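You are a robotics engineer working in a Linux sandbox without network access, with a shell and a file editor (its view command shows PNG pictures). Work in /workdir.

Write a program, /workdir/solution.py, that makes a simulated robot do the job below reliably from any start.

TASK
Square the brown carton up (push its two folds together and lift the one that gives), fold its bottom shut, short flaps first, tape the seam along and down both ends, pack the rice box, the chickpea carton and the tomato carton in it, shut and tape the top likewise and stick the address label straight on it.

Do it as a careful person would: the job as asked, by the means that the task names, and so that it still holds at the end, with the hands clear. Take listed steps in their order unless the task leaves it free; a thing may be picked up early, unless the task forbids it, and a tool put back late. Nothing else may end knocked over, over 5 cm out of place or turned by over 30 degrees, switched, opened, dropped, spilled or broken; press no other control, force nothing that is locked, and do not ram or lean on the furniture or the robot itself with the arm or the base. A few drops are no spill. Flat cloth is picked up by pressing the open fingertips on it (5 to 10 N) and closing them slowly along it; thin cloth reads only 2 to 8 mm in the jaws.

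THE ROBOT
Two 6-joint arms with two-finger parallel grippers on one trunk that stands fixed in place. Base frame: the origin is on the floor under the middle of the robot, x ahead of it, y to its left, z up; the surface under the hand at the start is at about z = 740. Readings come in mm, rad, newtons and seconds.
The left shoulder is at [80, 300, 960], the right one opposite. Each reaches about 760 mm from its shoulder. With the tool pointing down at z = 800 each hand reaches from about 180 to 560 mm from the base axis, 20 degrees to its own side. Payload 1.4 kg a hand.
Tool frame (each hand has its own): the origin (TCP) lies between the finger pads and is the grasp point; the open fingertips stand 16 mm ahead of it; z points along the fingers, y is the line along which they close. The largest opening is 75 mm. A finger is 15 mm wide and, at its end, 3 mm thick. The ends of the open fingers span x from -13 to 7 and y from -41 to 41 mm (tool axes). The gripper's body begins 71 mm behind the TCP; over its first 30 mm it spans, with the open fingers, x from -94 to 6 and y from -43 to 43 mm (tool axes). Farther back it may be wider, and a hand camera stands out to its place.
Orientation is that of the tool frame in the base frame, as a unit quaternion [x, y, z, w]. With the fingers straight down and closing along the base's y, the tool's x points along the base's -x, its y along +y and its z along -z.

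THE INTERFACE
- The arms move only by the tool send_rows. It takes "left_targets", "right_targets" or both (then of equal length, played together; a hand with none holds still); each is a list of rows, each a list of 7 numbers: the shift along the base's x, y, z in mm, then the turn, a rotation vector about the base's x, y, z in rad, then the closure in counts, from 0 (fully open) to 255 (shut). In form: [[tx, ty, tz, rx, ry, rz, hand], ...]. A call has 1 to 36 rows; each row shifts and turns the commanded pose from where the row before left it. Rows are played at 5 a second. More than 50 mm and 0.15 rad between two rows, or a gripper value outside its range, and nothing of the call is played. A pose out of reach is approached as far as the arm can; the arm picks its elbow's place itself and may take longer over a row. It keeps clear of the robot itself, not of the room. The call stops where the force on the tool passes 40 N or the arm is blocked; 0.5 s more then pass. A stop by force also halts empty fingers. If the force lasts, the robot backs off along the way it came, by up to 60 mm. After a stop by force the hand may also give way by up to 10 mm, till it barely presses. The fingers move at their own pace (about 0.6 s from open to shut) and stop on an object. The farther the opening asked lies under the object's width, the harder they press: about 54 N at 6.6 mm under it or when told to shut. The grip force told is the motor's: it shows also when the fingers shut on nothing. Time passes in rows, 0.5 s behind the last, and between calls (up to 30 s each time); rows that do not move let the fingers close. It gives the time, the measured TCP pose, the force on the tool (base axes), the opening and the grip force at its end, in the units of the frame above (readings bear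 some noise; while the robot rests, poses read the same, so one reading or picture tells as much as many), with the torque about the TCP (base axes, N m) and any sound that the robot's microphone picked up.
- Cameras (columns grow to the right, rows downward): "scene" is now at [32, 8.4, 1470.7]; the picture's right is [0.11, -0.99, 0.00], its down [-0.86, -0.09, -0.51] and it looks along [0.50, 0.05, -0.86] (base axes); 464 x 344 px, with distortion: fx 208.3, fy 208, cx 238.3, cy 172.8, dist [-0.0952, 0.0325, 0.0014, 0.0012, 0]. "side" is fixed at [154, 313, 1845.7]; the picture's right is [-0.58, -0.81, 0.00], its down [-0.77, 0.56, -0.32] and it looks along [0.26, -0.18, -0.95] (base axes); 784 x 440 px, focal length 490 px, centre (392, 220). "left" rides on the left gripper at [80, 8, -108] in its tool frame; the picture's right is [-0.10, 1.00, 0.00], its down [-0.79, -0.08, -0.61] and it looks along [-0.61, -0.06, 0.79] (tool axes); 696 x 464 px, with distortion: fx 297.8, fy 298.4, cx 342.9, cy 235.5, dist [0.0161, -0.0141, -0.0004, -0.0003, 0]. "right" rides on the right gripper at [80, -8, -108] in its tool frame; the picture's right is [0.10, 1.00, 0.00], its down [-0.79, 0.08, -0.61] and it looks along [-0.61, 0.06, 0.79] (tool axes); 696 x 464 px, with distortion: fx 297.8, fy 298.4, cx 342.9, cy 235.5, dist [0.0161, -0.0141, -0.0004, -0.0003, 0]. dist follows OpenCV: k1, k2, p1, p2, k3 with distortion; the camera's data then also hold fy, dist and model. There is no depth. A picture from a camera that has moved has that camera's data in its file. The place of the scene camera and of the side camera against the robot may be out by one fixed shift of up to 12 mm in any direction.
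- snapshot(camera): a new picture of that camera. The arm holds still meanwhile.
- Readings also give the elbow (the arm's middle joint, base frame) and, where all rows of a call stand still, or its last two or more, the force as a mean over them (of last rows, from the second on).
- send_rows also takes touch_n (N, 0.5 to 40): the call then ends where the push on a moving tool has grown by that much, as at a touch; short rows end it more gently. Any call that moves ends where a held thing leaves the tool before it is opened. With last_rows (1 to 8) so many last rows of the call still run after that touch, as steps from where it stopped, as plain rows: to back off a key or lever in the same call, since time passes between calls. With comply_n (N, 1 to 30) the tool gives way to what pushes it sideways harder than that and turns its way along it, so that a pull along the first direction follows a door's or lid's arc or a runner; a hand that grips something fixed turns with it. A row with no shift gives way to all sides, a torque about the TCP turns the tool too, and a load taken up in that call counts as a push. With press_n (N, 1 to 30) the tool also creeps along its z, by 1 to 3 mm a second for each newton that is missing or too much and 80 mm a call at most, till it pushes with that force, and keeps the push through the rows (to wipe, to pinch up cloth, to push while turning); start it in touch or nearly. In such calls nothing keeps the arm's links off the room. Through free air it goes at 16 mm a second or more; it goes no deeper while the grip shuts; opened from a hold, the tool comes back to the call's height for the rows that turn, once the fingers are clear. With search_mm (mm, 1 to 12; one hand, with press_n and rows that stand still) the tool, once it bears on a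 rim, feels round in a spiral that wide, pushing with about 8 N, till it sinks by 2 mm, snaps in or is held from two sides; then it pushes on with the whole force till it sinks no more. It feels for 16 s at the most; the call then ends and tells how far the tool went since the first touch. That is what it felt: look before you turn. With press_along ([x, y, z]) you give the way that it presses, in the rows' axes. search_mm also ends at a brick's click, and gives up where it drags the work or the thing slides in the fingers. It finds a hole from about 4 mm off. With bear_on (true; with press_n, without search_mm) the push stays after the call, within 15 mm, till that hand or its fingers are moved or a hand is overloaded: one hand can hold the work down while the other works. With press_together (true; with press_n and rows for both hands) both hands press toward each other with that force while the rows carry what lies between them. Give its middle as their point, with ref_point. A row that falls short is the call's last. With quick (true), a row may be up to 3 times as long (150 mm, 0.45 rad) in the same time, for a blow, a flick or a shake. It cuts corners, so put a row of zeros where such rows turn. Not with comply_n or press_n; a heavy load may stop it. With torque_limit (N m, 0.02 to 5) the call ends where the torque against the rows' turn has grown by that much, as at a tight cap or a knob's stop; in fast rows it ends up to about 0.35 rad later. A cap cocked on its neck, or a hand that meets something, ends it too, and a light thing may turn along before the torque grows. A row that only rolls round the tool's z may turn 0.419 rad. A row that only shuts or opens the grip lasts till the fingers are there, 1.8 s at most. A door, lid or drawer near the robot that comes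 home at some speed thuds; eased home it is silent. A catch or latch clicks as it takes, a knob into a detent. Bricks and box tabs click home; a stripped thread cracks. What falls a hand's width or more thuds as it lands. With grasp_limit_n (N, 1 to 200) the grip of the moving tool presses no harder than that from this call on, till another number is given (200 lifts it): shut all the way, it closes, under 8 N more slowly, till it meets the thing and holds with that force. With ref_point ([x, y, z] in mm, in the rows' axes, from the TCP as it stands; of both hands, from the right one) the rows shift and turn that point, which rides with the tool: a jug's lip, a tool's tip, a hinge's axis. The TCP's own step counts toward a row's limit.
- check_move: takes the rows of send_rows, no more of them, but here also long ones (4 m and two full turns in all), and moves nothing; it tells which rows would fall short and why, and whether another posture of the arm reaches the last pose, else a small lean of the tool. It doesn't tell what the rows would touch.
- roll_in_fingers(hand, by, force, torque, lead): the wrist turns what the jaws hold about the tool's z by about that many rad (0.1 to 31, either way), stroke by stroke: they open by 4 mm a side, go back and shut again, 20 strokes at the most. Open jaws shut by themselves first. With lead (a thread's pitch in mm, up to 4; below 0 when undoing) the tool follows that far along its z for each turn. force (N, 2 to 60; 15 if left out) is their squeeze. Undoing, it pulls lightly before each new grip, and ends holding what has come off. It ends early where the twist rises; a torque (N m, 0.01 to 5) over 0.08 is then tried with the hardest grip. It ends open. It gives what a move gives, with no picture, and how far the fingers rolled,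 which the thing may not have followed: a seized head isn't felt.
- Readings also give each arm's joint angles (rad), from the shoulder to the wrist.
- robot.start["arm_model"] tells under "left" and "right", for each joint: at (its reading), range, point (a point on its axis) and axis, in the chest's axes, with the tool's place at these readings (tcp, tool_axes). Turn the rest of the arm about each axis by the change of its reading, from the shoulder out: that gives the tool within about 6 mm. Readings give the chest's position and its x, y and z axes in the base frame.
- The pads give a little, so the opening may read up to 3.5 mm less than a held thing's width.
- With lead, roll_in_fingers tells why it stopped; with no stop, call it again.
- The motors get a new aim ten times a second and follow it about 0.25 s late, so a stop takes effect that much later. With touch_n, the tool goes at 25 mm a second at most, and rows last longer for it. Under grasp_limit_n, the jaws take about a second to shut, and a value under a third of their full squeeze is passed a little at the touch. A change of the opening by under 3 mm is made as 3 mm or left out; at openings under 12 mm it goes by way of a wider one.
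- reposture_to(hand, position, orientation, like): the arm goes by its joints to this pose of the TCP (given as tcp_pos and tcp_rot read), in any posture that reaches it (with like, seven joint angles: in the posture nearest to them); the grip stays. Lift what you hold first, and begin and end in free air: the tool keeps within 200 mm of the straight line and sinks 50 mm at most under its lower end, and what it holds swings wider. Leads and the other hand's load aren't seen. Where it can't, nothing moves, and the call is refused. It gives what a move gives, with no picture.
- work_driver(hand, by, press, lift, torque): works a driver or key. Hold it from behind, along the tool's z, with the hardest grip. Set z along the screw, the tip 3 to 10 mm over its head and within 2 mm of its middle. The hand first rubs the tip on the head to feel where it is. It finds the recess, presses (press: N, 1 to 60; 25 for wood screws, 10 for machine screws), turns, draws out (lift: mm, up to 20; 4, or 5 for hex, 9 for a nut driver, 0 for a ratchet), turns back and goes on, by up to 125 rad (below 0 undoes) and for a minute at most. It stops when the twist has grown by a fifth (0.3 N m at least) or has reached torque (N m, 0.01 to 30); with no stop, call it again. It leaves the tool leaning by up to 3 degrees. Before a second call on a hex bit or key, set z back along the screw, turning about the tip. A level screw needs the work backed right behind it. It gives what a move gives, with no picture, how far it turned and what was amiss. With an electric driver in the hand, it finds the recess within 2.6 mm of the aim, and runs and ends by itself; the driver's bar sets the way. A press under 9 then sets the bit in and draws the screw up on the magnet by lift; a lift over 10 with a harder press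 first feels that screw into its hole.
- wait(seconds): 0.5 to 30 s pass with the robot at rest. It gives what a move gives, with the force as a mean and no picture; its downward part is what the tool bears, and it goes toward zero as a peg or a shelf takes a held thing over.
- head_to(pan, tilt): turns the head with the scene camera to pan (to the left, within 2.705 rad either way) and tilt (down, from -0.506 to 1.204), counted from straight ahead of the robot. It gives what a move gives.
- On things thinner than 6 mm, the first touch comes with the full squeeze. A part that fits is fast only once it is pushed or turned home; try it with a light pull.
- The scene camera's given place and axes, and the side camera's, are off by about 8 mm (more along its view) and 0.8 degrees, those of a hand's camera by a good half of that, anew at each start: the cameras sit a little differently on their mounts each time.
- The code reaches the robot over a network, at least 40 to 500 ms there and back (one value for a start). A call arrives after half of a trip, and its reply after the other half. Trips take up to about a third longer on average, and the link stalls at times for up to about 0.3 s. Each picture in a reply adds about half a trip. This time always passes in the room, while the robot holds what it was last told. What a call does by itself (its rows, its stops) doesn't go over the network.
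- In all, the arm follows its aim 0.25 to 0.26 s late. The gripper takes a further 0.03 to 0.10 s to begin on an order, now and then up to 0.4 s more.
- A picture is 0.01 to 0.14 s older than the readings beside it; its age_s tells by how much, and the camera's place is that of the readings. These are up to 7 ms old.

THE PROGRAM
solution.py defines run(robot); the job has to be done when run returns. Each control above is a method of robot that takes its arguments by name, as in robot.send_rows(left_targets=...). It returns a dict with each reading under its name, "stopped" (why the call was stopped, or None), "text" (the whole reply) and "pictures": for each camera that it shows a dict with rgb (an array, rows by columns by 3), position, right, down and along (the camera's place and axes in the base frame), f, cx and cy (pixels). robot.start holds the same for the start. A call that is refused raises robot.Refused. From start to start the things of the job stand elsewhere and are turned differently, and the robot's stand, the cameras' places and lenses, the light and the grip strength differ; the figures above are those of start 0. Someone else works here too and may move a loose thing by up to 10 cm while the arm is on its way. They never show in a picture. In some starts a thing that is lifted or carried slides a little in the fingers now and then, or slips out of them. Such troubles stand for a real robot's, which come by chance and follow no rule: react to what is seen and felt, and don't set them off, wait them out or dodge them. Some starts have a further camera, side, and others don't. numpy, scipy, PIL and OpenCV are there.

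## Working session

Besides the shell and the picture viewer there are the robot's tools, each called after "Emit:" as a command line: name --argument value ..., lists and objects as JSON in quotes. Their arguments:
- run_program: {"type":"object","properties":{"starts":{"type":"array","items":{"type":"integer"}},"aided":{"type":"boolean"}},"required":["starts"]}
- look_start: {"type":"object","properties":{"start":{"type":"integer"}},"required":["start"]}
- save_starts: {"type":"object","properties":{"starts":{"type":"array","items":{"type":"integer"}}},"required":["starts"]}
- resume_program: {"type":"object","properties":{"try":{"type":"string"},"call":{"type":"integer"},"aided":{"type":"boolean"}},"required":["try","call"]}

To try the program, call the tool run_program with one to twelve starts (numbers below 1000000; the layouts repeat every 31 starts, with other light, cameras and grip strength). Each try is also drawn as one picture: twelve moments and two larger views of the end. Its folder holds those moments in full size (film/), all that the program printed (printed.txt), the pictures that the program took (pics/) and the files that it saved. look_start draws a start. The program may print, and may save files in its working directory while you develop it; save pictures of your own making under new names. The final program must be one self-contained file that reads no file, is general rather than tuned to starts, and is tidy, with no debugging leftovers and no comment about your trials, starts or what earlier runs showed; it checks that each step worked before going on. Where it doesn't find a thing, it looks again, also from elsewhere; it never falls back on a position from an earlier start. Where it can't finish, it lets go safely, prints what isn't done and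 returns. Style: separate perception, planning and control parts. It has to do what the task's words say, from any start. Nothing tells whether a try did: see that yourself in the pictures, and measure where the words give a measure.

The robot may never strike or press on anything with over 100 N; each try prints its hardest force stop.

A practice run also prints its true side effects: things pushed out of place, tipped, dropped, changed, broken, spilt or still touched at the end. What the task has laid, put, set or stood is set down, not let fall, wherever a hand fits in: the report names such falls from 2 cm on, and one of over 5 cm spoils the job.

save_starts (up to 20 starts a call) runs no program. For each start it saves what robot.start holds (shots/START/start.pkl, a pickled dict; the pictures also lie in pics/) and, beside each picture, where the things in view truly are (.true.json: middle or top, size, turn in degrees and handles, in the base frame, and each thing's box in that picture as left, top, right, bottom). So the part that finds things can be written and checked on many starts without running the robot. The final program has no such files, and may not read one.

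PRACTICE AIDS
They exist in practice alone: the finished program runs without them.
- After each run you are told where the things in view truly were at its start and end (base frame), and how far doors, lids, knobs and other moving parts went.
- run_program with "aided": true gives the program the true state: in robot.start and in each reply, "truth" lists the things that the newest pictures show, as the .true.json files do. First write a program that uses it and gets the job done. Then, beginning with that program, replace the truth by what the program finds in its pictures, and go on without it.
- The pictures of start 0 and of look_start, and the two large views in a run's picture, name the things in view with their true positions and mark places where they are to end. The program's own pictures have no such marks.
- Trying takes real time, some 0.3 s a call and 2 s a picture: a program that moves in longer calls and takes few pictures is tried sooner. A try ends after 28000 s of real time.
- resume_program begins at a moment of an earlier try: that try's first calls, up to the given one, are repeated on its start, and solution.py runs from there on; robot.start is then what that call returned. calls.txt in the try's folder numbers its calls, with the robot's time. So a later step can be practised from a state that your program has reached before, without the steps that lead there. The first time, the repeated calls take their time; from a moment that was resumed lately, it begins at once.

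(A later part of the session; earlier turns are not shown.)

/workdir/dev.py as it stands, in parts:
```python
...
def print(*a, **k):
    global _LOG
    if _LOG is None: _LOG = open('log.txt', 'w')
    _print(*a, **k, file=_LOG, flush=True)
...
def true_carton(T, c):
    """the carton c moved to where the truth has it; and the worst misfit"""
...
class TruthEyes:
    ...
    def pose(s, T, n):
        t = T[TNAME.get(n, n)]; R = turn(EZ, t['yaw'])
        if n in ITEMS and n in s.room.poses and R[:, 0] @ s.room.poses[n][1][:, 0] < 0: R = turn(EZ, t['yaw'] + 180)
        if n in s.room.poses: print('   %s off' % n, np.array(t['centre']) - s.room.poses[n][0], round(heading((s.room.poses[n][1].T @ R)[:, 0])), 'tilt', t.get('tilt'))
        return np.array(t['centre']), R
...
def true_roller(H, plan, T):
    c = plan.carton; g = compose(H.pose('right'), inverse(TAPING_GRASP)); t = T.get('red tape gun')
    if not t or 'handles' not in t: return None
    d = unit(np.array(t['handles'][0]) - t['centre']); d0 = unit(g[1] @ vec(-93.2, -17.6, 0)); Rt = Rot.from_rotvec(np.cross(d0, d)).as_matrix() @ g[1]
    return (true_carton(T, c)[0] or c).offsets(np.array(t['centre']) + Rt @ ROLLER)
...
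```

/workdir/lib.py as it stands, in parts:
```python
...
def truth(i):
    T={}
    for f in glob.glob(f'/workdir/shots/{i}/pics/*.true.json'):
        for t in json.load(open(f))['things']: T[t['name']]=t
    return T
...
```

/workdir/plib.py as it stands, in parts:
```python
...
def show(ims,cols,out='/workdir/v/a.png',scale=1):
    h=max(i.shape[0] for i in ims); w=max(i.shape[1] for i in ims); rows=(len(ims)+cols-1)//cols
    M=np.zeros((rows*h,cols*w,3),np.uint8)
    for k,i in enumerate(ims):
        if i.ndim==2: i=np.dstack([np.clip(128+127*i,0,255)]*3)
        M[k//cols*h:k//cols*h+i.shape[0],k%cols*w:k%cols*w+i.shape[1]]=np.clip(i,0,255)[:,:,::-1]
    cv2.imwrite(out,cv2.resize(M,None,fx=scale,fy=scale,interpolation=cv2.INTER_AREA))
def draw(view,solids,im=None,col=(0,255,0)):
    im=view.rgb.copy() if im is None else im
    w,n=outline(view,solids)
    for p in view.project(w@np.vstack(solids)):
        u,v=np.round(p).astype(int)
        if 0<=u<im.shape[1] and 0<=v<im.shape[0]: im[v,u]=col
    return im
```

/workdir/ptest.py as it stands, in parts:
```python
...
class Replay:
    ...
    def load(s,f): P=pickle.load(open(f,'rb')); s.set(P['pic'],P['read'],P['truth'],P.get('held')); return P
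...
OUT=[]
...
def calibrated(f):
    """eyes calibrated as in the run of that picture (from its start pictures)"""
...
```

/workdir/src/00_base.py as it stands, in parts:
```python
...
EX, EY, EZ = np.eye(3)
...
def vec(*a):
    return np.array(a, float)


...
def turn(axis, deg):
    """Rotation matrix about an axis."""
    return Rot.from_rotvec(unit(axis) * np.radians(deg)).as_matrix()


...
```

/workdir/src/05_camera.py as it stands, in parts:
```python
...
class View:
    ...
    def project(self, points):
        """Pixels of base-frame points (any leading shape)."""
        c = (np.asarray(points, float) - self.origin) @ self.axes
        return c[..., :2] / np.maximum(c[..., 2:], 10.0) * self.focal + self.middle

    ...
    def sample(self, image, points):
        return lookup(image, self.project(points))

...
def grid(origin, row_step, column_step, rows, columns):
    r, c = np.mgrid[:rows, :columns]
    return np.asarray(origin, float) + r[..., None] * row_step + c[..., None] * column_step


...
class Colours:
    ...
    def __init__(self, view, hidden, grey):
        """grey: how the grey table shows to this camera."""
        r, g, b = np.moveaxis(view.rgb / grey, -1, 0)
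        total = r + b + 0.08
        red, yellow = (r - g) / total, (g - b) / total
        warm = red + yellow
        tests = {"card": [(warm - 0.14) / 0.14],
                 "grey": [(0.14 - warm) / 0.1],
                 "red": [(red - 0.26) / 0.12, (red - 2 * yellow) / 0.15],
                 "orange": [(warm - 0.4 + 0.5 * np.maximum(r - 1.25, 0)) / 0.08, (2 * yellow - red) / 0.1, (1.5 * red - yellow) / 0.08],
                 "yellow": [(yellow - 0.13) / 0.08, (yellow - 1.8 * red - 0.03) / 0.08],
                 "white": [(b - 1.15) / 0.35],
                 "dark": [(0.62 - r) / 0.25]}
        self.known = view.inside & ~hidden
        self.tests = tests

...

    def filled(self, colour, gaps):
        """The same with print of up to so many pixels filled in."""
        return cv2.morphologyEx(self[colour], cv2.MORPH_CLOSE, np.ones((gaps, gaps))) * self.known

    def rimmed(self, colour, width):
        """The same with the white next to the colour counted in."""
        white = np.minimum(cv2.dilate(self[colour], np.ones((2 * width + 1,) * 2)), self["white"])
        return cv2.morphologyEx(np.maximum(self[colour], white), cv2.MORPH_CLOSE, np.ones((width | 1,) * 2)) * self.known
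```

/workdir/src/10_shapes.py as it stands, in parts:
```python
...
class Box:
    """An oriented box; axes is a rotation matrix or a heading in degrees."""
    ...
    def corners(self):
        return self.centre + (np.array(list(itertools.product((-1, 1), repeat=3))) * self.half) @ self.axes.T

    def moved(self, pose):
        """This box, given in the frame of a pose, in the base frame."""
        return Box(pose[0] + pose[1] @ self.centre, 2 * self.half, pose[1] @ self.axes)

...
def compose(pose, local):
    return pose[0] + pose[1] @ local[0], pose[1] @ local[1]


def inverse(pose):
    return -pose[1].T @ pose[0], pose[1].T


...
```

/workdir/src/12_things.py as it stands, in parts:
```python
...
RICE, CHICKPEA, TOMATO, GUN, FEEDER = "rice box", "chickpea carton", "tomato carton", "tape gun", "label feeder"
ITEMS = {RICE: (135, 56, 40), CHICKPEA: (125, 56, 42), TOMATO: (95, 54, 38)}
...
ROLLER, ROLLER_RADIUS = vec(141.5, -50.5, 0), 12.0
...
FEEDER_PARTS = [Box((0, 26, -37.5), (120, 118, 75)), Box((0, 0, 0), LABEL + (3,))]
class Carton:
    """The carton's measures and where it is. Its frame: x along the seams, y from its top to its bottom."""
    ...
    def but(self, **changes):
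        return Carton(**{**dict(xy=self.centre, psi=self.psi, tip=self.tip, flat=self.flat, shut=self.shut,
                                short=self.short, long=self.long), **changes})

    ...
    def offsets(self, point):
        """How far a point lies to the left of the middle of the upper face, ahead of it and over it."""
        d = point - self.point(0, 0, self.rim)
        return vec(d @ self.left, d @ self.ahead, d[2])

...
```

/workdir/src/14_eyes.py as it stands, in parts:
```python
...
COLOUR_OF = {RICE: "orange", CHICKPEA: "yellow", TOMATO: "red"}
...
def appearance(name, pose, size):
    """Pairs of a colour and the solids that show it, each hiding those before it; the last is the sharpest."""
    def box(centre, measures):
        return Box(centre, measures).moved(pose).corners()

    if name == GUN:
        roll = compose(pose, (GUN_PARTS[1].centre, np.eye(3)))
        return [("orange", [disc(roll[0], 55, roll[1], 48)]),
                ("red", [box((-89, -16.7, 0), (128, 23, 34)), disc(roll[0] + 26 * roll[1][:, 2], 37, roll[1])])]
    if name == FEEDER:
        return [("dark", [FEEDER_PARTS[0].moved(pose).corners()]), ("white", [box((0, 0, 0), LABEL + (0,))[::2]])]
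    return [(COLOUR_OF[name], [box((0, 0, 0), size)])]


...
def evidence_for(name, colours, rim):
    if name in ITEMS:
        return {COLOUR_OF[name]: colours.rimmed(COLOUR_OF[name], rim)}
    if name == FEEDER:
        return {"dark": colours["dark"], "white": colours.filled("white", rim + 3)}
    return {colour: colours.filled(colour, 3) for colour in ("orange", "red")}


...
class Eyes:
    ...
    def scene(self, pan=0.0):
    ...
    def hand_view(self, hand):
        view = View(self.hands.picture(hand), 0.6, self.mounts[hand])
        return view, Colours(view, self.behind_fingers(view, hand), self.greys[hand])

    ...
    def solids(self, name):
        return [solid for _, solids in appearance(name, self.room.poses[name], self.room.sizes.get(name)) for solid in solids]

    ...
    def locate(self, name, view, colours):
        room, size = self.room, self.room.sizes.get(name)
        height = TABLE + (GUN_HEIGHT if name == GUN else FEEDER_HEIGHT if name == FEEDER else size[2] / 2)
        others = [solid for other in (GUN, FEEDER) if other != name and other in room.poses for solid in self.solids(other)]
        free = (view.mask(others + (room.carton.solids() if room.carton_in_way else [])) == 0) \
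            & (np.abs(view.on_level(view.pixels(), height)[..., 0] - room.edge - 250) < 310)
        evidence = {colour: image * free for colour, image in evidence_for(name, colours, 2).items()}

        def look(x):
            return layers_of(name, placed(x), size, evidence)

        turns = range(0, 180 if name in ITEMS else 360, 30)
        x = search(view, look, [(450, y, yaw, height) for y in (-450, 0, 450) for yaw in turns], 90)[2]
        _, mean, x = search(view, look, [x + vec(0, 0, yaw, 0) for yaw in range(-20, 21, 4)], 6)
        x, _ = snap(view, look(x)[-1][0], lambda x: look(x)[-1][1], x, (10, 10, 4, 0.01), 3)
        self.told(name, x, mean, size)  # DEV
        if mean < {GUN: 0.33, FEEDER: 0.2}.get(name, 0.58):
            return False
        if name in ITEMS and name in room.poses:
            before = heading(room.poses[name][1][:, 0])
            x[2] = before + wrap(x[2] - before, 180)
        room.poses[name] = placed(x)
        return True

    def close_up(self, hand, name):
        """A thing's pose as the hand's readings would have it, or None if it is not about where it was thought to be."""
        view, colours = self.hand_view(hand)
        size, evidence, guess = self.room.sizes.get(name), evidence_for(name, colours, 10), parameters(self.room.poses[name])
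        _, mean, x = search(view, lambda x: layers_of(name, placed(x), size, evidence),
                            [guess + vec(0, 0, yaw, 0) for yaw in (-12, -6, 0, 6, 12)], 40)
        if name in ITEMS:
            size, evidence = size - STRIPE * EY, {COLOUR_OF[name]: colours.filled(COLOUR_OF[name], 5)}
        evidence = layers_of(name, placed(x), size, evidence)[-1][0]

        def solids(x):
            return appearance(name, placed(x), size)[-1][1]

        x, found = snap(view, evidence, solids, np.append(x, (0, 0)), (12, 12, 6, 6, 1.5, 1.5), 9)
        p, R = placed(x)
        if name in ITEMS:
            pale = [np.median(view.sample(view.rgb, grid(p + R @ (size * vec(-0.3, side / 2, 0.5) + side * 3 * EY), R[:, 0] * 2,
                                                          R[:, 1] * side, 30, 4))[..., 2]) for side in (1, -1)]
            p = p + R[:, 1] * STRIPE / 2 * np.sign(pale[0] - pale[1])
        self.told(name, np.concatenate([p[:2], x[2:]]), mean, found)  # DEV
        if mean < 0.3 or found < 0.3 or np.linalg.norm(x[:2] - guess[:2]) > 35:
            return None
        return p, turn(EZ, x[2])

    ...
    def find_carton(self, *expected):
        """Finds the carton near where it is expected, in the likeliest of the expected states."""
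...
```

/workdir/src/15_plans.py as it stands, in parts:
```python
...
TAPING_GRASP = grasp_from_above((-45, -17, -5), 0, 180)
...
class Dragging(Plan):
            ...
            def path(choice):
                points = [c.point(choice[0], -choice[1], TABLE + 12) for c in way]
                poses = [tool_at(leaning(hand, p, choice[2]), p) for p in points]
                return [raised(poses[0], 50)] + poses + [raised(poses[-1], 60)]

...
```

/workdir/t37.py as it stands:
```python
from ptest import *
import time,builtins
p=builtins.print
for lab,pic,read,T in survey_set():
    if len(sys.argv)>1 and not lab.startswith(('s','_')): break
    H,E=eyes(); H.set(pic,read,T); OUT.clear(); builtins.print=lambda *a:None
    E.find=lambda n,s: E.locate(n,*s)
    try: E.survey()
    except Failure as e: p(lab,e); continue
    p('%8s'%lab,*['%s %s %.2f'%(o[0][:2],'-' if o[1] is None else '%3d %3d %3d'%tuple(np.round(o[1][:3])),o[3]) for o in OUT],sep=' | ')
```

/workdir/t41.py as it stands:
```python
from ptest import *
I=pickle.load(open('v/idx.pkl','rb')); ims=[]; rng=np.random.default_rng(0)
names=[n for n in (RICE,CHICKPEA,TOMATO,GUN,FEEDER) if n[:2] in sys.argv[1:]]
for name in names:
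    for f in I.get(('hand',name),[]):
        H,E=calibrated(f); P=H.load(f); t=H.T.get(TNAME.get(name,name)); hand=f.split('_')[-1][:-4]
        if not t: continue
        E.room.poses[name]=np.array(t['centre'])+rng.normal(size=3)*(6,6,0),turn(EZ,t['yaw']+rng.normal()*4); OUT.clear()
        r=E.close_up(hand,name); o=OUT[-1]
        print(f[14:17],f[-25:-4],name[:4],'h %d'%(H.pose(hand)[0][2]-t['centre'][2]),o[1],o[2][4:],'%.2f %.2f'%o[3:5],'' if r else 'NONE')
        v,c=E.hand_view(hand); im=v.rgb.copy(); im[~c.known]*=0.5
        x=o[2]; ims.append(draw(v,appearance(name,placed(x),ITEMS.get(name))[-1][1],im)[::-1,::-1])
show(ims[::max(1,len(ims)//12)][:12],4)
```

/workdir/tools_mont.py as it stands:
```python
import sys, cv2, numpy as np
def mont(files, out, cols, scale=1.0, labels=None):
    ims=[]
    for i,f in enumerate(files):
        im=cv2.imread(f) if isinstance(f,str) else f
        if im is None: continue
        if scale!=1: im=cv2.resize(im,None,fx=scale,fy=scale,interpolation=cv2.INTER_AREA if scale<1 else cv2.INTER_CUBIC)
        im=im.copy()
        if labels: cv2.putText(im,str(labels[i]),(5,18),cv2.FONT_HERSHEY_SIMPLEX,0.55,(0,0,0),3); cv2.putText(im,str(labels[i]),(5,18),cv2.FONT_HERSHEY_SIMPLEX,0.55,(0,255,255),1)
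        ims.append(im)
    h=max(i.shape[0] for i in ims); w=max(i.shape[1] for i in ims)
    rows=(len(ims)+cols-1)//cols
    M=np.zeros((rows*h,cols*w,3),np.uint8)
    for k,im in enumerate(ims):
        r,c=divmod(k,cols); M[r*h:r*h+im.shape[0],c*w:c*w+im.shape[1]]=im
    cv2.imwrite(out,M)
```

View /workdir/v/a.png

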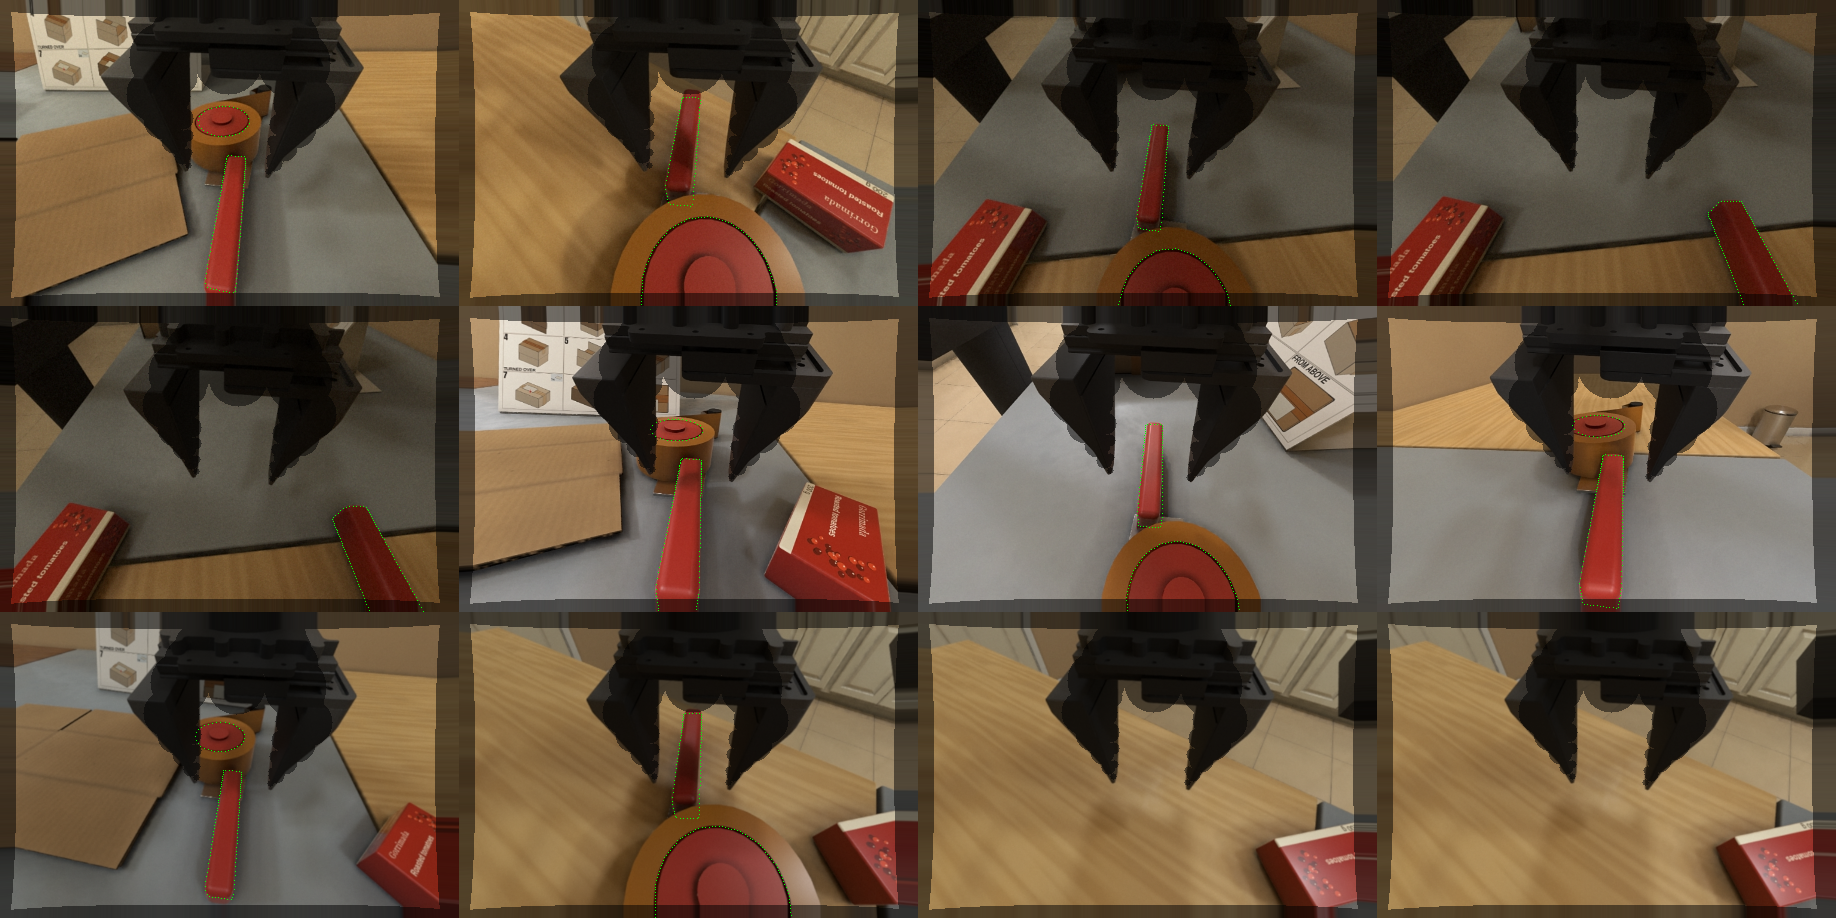

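```bash
cd /workdir && cat > t44.py <<'E'
from ptest import *
ims=[]
for f in ('056_start100/p010_left','056_start109/p010_left','056_start98/p010_left','056_start98/p012_left'):
    f='/workdir/runs/'+f+'.pkl'; H,E=calibrated(f); H.load(f); v,c=E.hand_view('left'); t=H.T[CHICKPEA]
    e=evidence_for(CHICKPEA,c,10)['yellow']; e2=c.filled('yellow',5)
    im=np.dstack([e,e2,e2])*127+128
    ims.append(draw(v,[Box(t['centre'],t['size'],t['yaw']).corners()],im)[::-1,::-1][100:,100:380])
for n in (106,102,111,100):
    f=sorted(glob.glob('/workdir/runs/056_start%d/p00*_scene.pkl'%n))[2]; H,E=calibrated(f); H.load(f); v,c=E.scene(); t=H.T['address label']
    e=evidence_for(FEEDER,c,2); u,w=v.project(t['centre']).astype(int)
    im=np.dstack([e['dark'],e['white'],e['white']])*127+128
    im=draw(v,[s for _,ss in appearance(FEEDER,(np.array(t['centre']),turn(EZ,t['yaw'])),None) for s in ss],im)
    ims.append(cv2.resize(np.hstack([im[w-30:w+35,u-30:u+35],v.rgb[w-30:w+35,u-30:u+35]]),None,fx=2.1,fy=2.1))
    print(n,np.median(v.sample(v.rgb,grid(np.array(t['centre'])+turn(EZ,t['yaw'])@vec(-50,70,0),*turn(EZ,t['yaw']).T[:2],100,8)),(0,1))/E.greys['scene']*100)
show(ims,4,scale=1.5)
E
python3 t44.py; python3 - <<'E'
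import sys; sys.path.insert(0,'/workdir')
from lib import *
print([(round(truth(i)['address label']['yaw'])) for i in range(31) if 'address label' in truth(i)])
E
```

```text
106 [90.1 91.4 94.5]
102 [73.7 74.7 75.8]
111 [73.2 72.7 75. ]
100 [62.7 63.7 65.8]
[-123, -106, -87, -94, -90, -99, -105, -81, -67, -101, -73, -65, -110, -55, -61, -101, -101, -95, -89, -90, -88, -123, -94, -129, -94, -90, -73, -101, -60, -90, -93]
```

View /workdir/v/a.png

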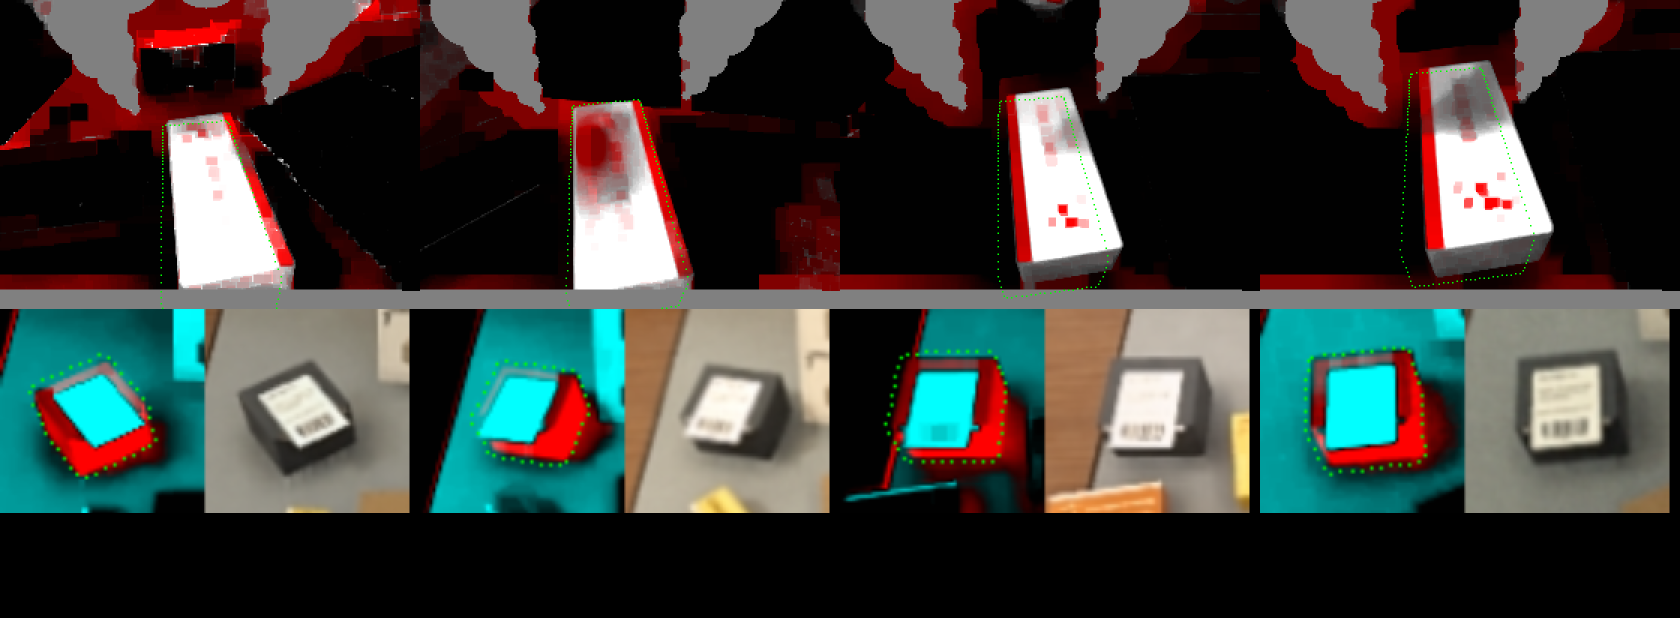

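```bash
cd /workdir && python3 - <<'E'
p='src/05_camera.py'; s=open(p).read()
a=s.index('    def filled(self')
s=s[:a]+'''    def filled(self, colour, gaps, rim=0):
        """The same with print of up to so many pixels filled in, and the white within rim pixels of the colour counted in."""
        image = np.where(self.known, self[colour], -1)
        image = np.maximum(image, np.minimum(cv2.dilate(image, np.ones((2 * rim + 1,) * 2)), self["white"]))
        return (cv2.morphologyEx(image, cv2.MORPH_CLOSE, np.ones((gaps | 1,) * 2)) * self.known).astype(np.float32)
'''
s=s.replace('"dark": [(0.62 - r) / 0.25]','"dark": [(0.72 - r) / 0.25]').replace('(yellow - 1.8 * red - 0.03) / 0.08','(yellow - 1.6 * red - 0.02) / 0.06')
open(p,'w').write(s)
p='src/14_eyes.py'; s=open(p).read()
s=s.replace("colours.rimmed(COLOUR_OF[name], rim)","colours.filled(COLOUR_OF[name], rim, rim)")
s=s.replace('[FEEDER_PARTS[0].moved(pose).corners()]','[box((0, 26, -39), (106, 108, 72))]')
s=s.replace("turns = range(0, 180 if name in ITEMS else 360, 30)","turns = range(-165, 180 if name == GUN else 0, 30)")
s=s.replace("(12, 12, 6, 6, 1.5, 1.5), 9)","(12, 12, 6, 2 if name == GUN else 6, 1.5, 1.5), 15)")
open(p,'w').write(s)
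E
python3 t37.py x | cut -c1-60; python3 t41.py ri ch la | cut -c8-
cat > t45.py <<'E'
from ptest import *
import time
I=pickle.load(open('v/idx.pkl','rb')); rng=np.random.default_rng(1); bad=[]; E_=[]
def state(c):
    return Carton(c['centre'],c['psi'],c['tip'],c['flat'],c['shut'],short=-38. if c['spread'] else 92. if c['folded'] else 0.,long=Carton.FOLDED if c['folded'] else (0,0))
for f in I['scene','carton']:
    H,E=calibrated(f); P=H.load(f); c=state(P['room']['carton']); T=H.T
    t,miss=true_carton(T,c)
    if t is None: continue
    k='bottom' if c.tip==90 else 'top'; a=T.get('brown carton left %s flap'%k,{}).get('now',0)
    if c.tip in(90,270) and a>60: t=t.but(short=92.)
    E.room.carton=t.but(xy=t.centre+rng.normal(size=3)*20,psi=t.psi+rng.normal()*5); OUT.clear(); t0=time.time()
    try: E.find_carton(); ok=''
    except Failure: ok='FAIL'
    n,found,x=OUT[-1]; e=vec((n.centre-t.centre)@t.left,(n.centre-t.centre)@t.ahead,n.psi-t.psi)
    key=('flat' if t.flat else 'tip%d shut%d s%d l%d'%(t.tip,t.shut,t.short,t.long[0])); E_.append((key,e,found[0][1],found[0][2],time.time()-t0))
    if ok or np.abs(e).max()>9 or abs(e[2])>3:
        print(f[18:-10],key,e,'%.2f %.2f'%found[0][1:3],'miss %d'%miss,ok); v,col=E.scene(); im=v.rgb.copy(); im[~col.known|E.brown]*=0.6
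        bad.append(draw(v,n.solids(x[3]),im)[70:250,150:370])
for key in sorted({e[0] for e in E_}):
    r=[e for e in E_ if e[0]==key]; X=np.array([e[1] for e in r]); print(key,len(r),'median',np.median(X,0),'mad',np.median(np.abs(X-np.median(X,0)),0),'mean %.2f..%.2f share %.2f..%.2f t %.1f'%(min(e[2] for e in r),max(e[2] for e in r),min(e[3] for e in r),max(e[3] for e in r),max(e[4] for e in r)))
if bad: show(bad[:18],6,scale=1.4)
E
python3 t45.py
```

```text
start100 | ta  71   4 158 0.25 | la   1  -3  -1 0.72 | ri   
start102 | ta   2   7   0 0.48 | la  -2  -2   0 0.65 | ri   
start106 | ta  -4   8   1 0.50 | la  -6  -3   1 0.76 | ri   
start109 | ta   1   5   0 0.52 | la   2  -2   0 0.79 | ri   
start111 | ta  -6  11   1 0.47 | la  -3  -5  -1 0.65 | ri   
_start93 | ta  -1   6   1 0.50 | la  -4  -4   0 0.79 | ri   
_start95 | ta  -1   6   1 0.53 | la  -2  -5   0 0.79 | ri   
_start98 | ta   0   5   1 0.61 | la  -1  -2  -1 0.72 | ri   
start111/p024_left rice h 89 [ 2.1  6.3  0.9 -0.5] [ 0.  -0.3] 0.66 0.57 
start111/p026_left rice h 57 [ 1.6  6.6  0.4 -1.6] [0.1 1.7] 0.72 0.62 
start111/p197_left rice h 89 [ 2.5  4.1 -0.3 -0.7] [-0.5  0.6] 0.76 0.74 
start111/p199_left rice h 59 [ 1.7  5.1  0.1 -0.7] [-0.6  0.2] 0.75 0.81 Traceback (most recent call last):
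  File "/workdir/t41.py", line 6, in <module>
    H,E=calibrated(f); P=H.load(f); t=H.T.get(TNAME.get(name,name)); hand=f.split('_')[-1][:-4]
  File "/workdir/ptest.py", line 39, in calibrated
    sv=sorted(glob.glob('/workdir/runs/056_start%d/p00*_scene.pkl'%n)); H.load(sv[2]); E.survey()
  File "/workdir/src/14_eyes.py", line 91, in survey
    self.find(name, (view, colours))
  File "/workdir/src/14_eyes.py", line 152, in find
    raise Failure("the %s is not to be seen" % name)
lib.Failure: the tape gun is not to be seen
Traceback (most recent call last):
  File "/workdir/t45.py", line 7, in <module>
    H,E=calibrated(f); P=H.load(f); c=state(P['room']['carton']); T=H.T
  File "/workdir/ptest.py", line 39, in calibrated
    sv=sorted(glob.glob('/workdir/runs/056_start%d/p00*_scene.pkl'%n)); H.load(sv[2]); E.survey()
  File "/workdir/src/14_eyes.py", line 91, in survey
    self.find(name, (view, colours))
  File "/workdir/src/14_eyes.py", line 152, in find
    raise Failure("the %s is not to be seen" % name)
lib.Failure: the tape gun is not to be seen
```

View /workdir/v/a.png

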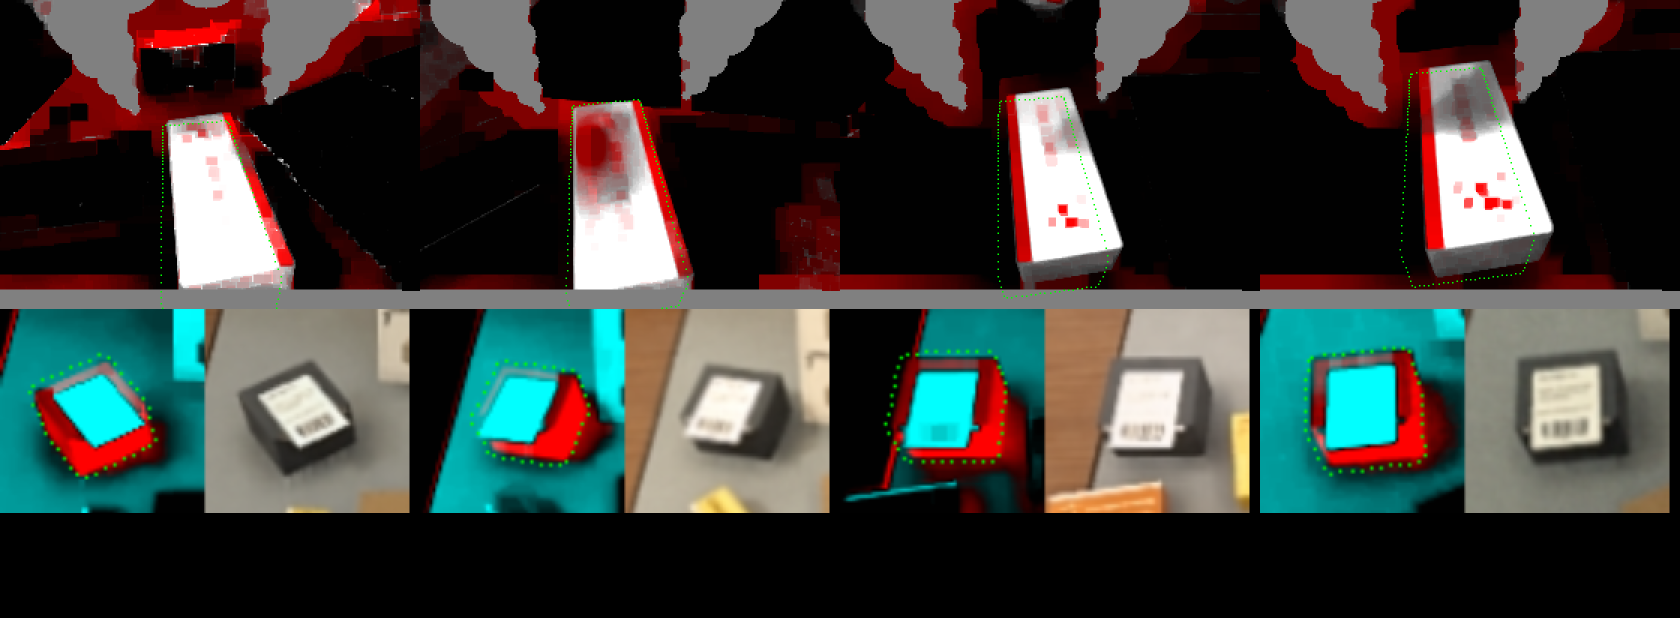

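```bash
cd /workdir && sed -i 's/turns = range(-165, 180 if name == GUN else 0, 30)/turns = range(-175, 180 if name == GUN else 0, 10)/; s/for yaw in range(-20, 21, 4)\], 6)/for yaw in range(-12, 13, 3)], 6)/' src/14_eyes.py; time python3 t37.py x ; python3 t41.py ch la | cut -c8-; python3 t45.py
```

```text
start100 | ta   0   4   1 0.57 | la   1  -3  -1 0.72 | ri  10   3   1 0.78 | ch   4   2   1 0.80 | to   3   3   4 0.73
start102 | ta   2   8   1 0.49 | la  -2  -2   0 0.66 | ri   8   1  -3 0.75 | ch   7   4   3 0.78 | to   5   4  -8 0.72
start106 | ta  -4   8   0 0.51 | la  -6  -3   0 0.78 | ri   5   2   4 0.76 | ch   2   0   1 0.82 | to  -2   8   2 0.80
start109 | ta   1   5   1 0.52 | la   2  -2   0 0.79 | ri   7   2   0 0.83 | ch   5   0  -1 0.81 | to   4   4   0 0.79
start111 | ta  -6  11   1 0.49 | la  -3  -4  -2 0.65 | ri   2  -2   5 0.70 | ch  -2   0   0 0.81 | to  -3   6  -3 0.75
_start93 | ta  -1   7   1 0.51 | la  -4  -4  -1 0.78 | ri   4   0  -2 0.83 | ch   1  -2   0 0.84 | to   2   3   6 0.77
_start95 | ta  -1   6   2 0.53 | la  -2  -5   0 0.79 | ri   4   2   1 0.77 | ch   3   0   2 0.84 | to   1   6   2 0.84
_start98 | ta   0   5   1 0.61 | la  -1  -2  -1 0.72 | ri   2   2  -2 0.75 | ch   3  -1   0 0.87 | to  -2  -2  -7 0.81
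start100/p010_left chic h 91 [-1.  -6.8  2.2  7.8] [-0.8 -0.5] 0.84 0.97 
start100/p012_left chic h 57 [ 3.3 -6.   2.1  4.5] [-2.3  0.8] 0.71 0.83 
start109/p010_left chic h 89 [ 4.3 -5.1  1.3  5. ] [-0.4  0.3] 0.85 0.99 
start109/p012_left chic h 59 [2.3 0.2 0.9 2.2] [-1.4  2.9] 0.82 0.94 
start111/p010_left chic h 89 [-0.9 -5.3  0.1  4. ] [-0.5  0.6] 0.86 1.00 
start111/p012_left chic h 57 [ 1.2 -4.5  0.1  2.7] [-0.8  0.9] 0.69 0.92 
start111/p214_left chic h 93 [0.9 1.8 0.5 4.3] [ 0.  -0.1] 0.88 1.00 
start111/p216_left chic h 60 [0.8 0.8 0.5 3.1] [ 0.1 -0.6] 0.89 1.00 
_start98/p010_left chic h 90 [16.6 -2.4  1.1  3.3] [ 1. -2.] 0.85 0.77 
_start98/p012_left chic h 56 [16.1 -2.8  0.8  1.7] [ 0.3 -3.1] 0.79 0.71 
start111/p324_left labe h 39 [-1.4  2.5 -0.1  5.8] [1.2 0.8] 0.81 0.97 
start111/p326_left labe h 10 [-4.8  0.3 -0.3  6.8] [1.1 0.3] 0.80 0.93 
start100/p081 tip0 shut0 s0 l0 [23.2  2.7 -0.8] 0.83 0.94 miss 24 
start100/p084 tip0 shut0 s0 l0 [23.3  2.6 -0.5] 0.83 0.92 miss 24 
start100/p102 tip90 shut0 s92 l48 [-6.3 10.1 -6.1] 0.34 0.62 miss 2 FAIL
start100/p109 tip90 shut0 s92 l48 [-7.9 36.1 -1.6] 0.85 0.48 miss 3 
start109/p070 tip0 shut0 s0 l0 [25.2  4.  -0.7] 0.81 0.97 miss 23 
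start109/p073 tip0 shut0 s0 l0 [29.9  4.1 -1.1] 0.82 0.94 miss 26 
start109/p091 tip90 shut0 s92 l48 [-2.3  8.5 -3.7] 0.34 0.83 miss 2 FAIL
start109/p098 tip90 shut0 s92 l48 [-7.8 19.   1.5] 0.88 0.74 miss 2 
start109/p109 tip90 shut0 s92 l48 [-9.7 14.2  4.7] 0.86 0.62 miss 1 
start111/p084 tip0 shut0 s0 l0 [-11.4  -9.1  -1.5] 0.83 0.66 miss 25 
start111/p087 tip0 shut0 s0 l0 [-9.5 -8.6 -0.8] 0.82 0.74 miss 29 
start93/p079 tip0 shut0 s0 l0 [  79.3 -110.6    2.3] 0.84 0.67 miss 163 
start95/p081 tip0 shut0 s0 l0 [26.1  1.  -0.6] 0.77 0.89 miss 27 
start95/p084 tip0 shut0 s0 l0 [26.   1.4 -0.1] 0.77 0.86 miss 27 
start95/p102 tip90 shut0 s92 l48 [ 2.6  2.2 -1.6] 0.35 0.77 miss 2 FAIL
start95/p112 tip90 shut0 s92 l48 [ 1.6 11.3 -4.5] 0.83 0.53 miss 2 
start98/p070 tip0 shut0 s0 l0 [30.8  0.9 -1.1] 0.85 0.98 miss 31 
start98/p073 tip0 shut0 s0 l0 [36.5  1.6 -2.2] 0.84 0.96 miss 36 
start98/p088 tip90 shut0 s92 l0 [ 1.7  2.5 -1.1] 0.39 0.84 miss 1 FAIL
start109/p088 tip90 shut0 s92 l0 [ 3.2  2.8 -0.2] 0.46 0.84 miss 1 FAIL
flat 34 median [-0.9  1.9  0.3] mad [1.1 1.1 0.2] mean 0.78..0.92 share 0.78..0.99 t 0.0
tip0 shut0 s0 l0 11 median [26.   1.4 -0.8] mad [3.9 1.3 0.3] mean 0.77..0.85 share 0.66..0.98 t 0.1
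tip180 shut1 s0 l0 2 median [-0.  -2.5  0.9] mad [0.1 0.1 0.2] mean 0.69..0.70 share 0.66..0.70 t 0.0
tip270 shut1 s-38 l0 5 median [-0.2 -0.4 -0.5] mad [0.6 0.  0.1] mean 0.73..0.77 share 0.69..0.75 t 0.0
tip270 shut1 s0 l0 2 median [-4.9  0.5 -0.3] mad [0.1 0.4 0.3] mean 0.80..0.87 share 0.93..1.02 t 0.0
tip270 shut1 s92 l48 5 median [-0.5  0.2  0.1] mad [0.5 0.9 0.2] mean 0.54..0.86 share 0.44..0.99 t 0.0
tip270 shut2 s92 l0 2 median [-3.4  1.7 -0.1] mad [0.1 0.2 0.1] mean 0.85..0.86 share 0.64..0.66 t 0.0
tip90 shut0 s0 l0 10 median [-1.8  2.3 -0.2] mad [0.4 0.7 0.4] mean 0.77..0.88 share 0.87..0.97 t 0.1
tip90 shut0 s92 l0 11 median [-0.2  2.7 -0. ] mad [1.4 1.4 0.3] mean 0.39..0.89 share 0.71..0.93 t 0.1
tip90 shut0 s92 l48 19 median [-1.5  2.7 -0.7] mad [2.4 3.5 0.9] mean 0.34..0.90 share 0.48..1.00 t 0.0
tip90 shut1 s0 l0 1 median [-3.4 -4.2 -0.3] mad [0. 0. 0.] mean 0.79..0.79 share 0.73..0.73 t 0.0
tip90 shut1 s92 l0 3 median [-2.1 -2.8  0.1] mad [0.2 0.4 0.1] mean 0.80..0.81 share 0.76..0.79 t 0.0
real	0m13.429s
user	0m13.211s
sys	0m0.241s
```

View /workdir/v/a.png

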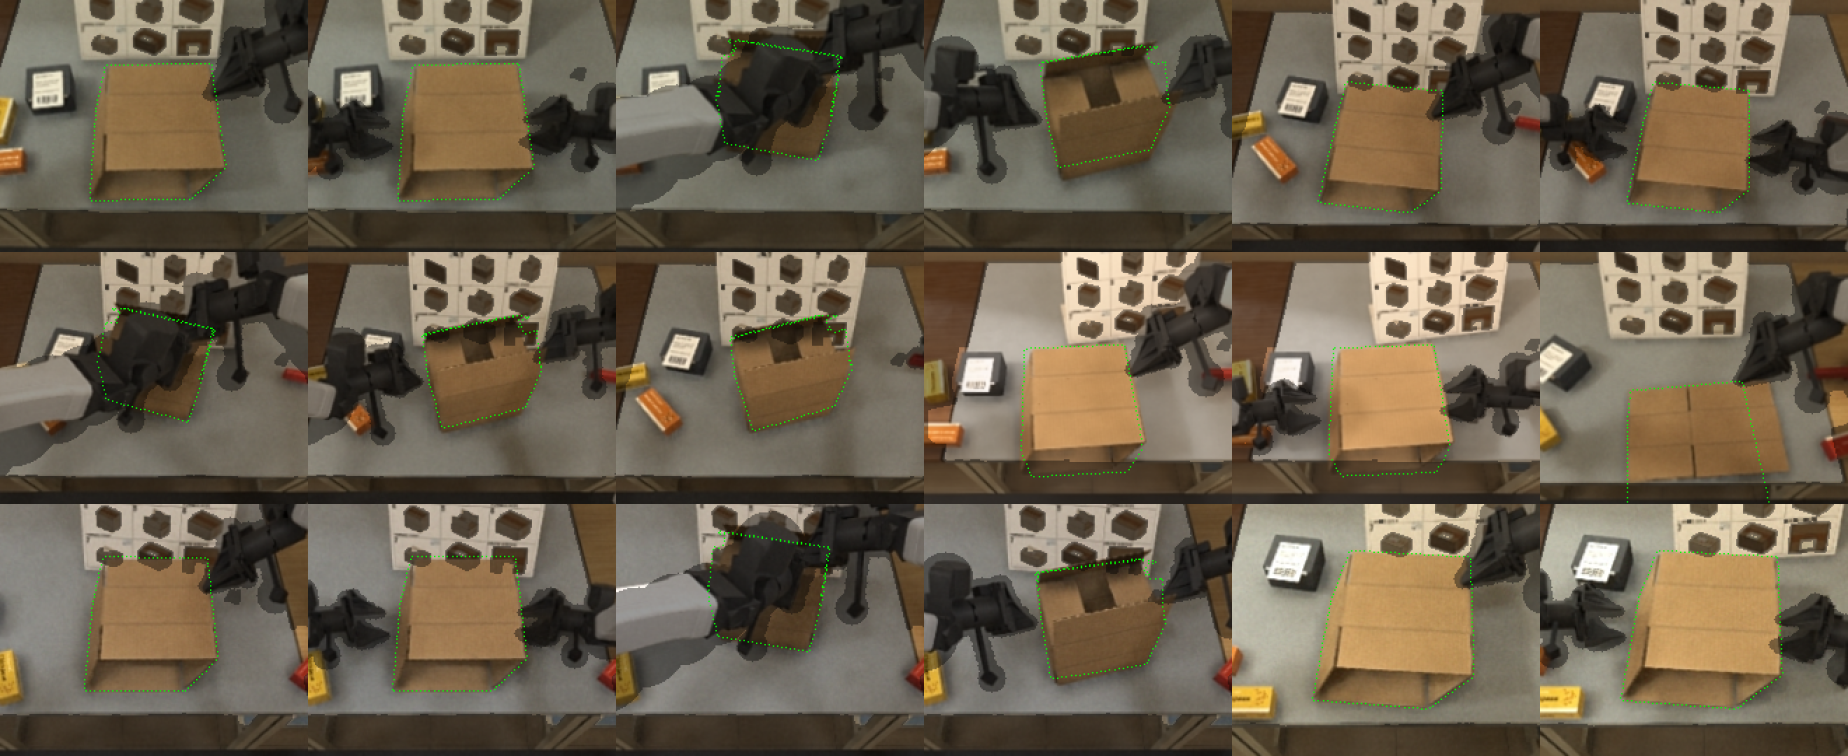

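```bash
cd /workdir && cat > t46.py <<'E'
from ptest import *
exec(open('t45.py').read().split('def state')[1].split('for f in')[0].join(['def state','']))
exec(open('/workdir/dev.py').read().split("def true_roller")[1].split("def roller")[0].join(["def true_roller",""]))
I=pickle.load(open('v/idx.pkl','rb')); ims=[]
class PL: pass
for f in sorted(I['scene','roller']+I['scene',None]):
    H,E=calibrated(f); P=H.load(f)
    if not len(H.held['right']): continue
    c=state(P['room']['carton']); pl=PL(); pl.carton=c; tr=true_roller(H,pl,H.T)
    g=compose(H.pose('right'),inverse(TAPING_GRASP)); rd=c.offsets(g[0]+g[1]@ROLLER); nose=np.degrees(np.arctan2(-g[1][:,0]@c.left,-g[1][2,0]))
    v,col=E.scene(); u,w=v.project(g[0]+g[1]@ROLLER).astype(int)
    print(f[18:-10],'nose %d'%nose,'read',rd,'true',tr)
    ims.append(cv2.resize(v.rgb[w-45:w+30,u-40:u+40]*140/E.greys['scene'],None,fx=3.8,fy=3.8,interpolation=cv2.INTER_CUBIC))
show(ims[:18],6)
E
python3 t46.py
```

```text
start100/p124 nose -19 read [-209.     4.4 -178.7] true [-215.3   57.2 -173.4]
start100/p141 nose 55 read [ 30.9 -86.7  -3.4] true [39.7 23.5  3.3]
start100/p143 nose 72 read [ 74.7 -89.1  -6.3] true [85.8 29.3  0.3]
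start100/p145 nose 91 read [106.6 -93.4  -0.4] true [107.1  29.9   4.4]
start109/p113 nose -20 read [-207.4    6.5 -158.9] true [-205.6    6.1 -175. ]
start109/p130 nose 54 read [ 35.3 -26.2  -9.6] true [-157.     5.8   -8.9]
start109/p132 nose 68 read [ 80.5 -26.6  -9.3] true [-176.1   39.4   -4.7]
start109/p134 nose 80 read [113.6 -35.9 -15.7] true [-172.2   40.2   -5.3]
start111/p127 nose -18 read [-214.     3.9 -184.5] true [-210.8    8.2 -174.7]
start111/p144 nose 60 read [ 23.5 -18.1   9.7] true [ 28.6 -20.1  12.3]
start111/p146 nose 78 read [ 69.7 -23.2  11.5] true [ 73.8 -26.7  12. ]
start111/p148 nose 97 read [110.6 -26.8  13. ] true [112.2 -30.7  11.7]
start111/p282 nose -17 read [-215.7    4.8 -102.1] true [-213.7    6.7  -91.3]
start111/p299 nose 60 read [ 17.6 -31.5 -14.7] true [-138.8  -27.7  -11.7]
start111/p301 nose 64 read [ 49.8 -72.    6.3] true [-130.9   -0.2    4.3]
start111/p303 nose 65 read [ 61.8 -91.3   8.5] true [-130.9    0.4    4.3]
start98/p113 nose -19 read [-208.8    3.4 -173. ] true [-216.1    2.1 -174. ]
start98/p130 nose 54 read [ 38.6 -42.2  -1.6] true [49.4 -1.6  8.8]
start98/p132 nose 72 read [ 80.5 -45.7  -8.8] true [93.6 -6.8  1.4]
start98/p134 nose 94 read [112.3 -47.6  -6.4] true [129.4 -10.2   5.9]
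```

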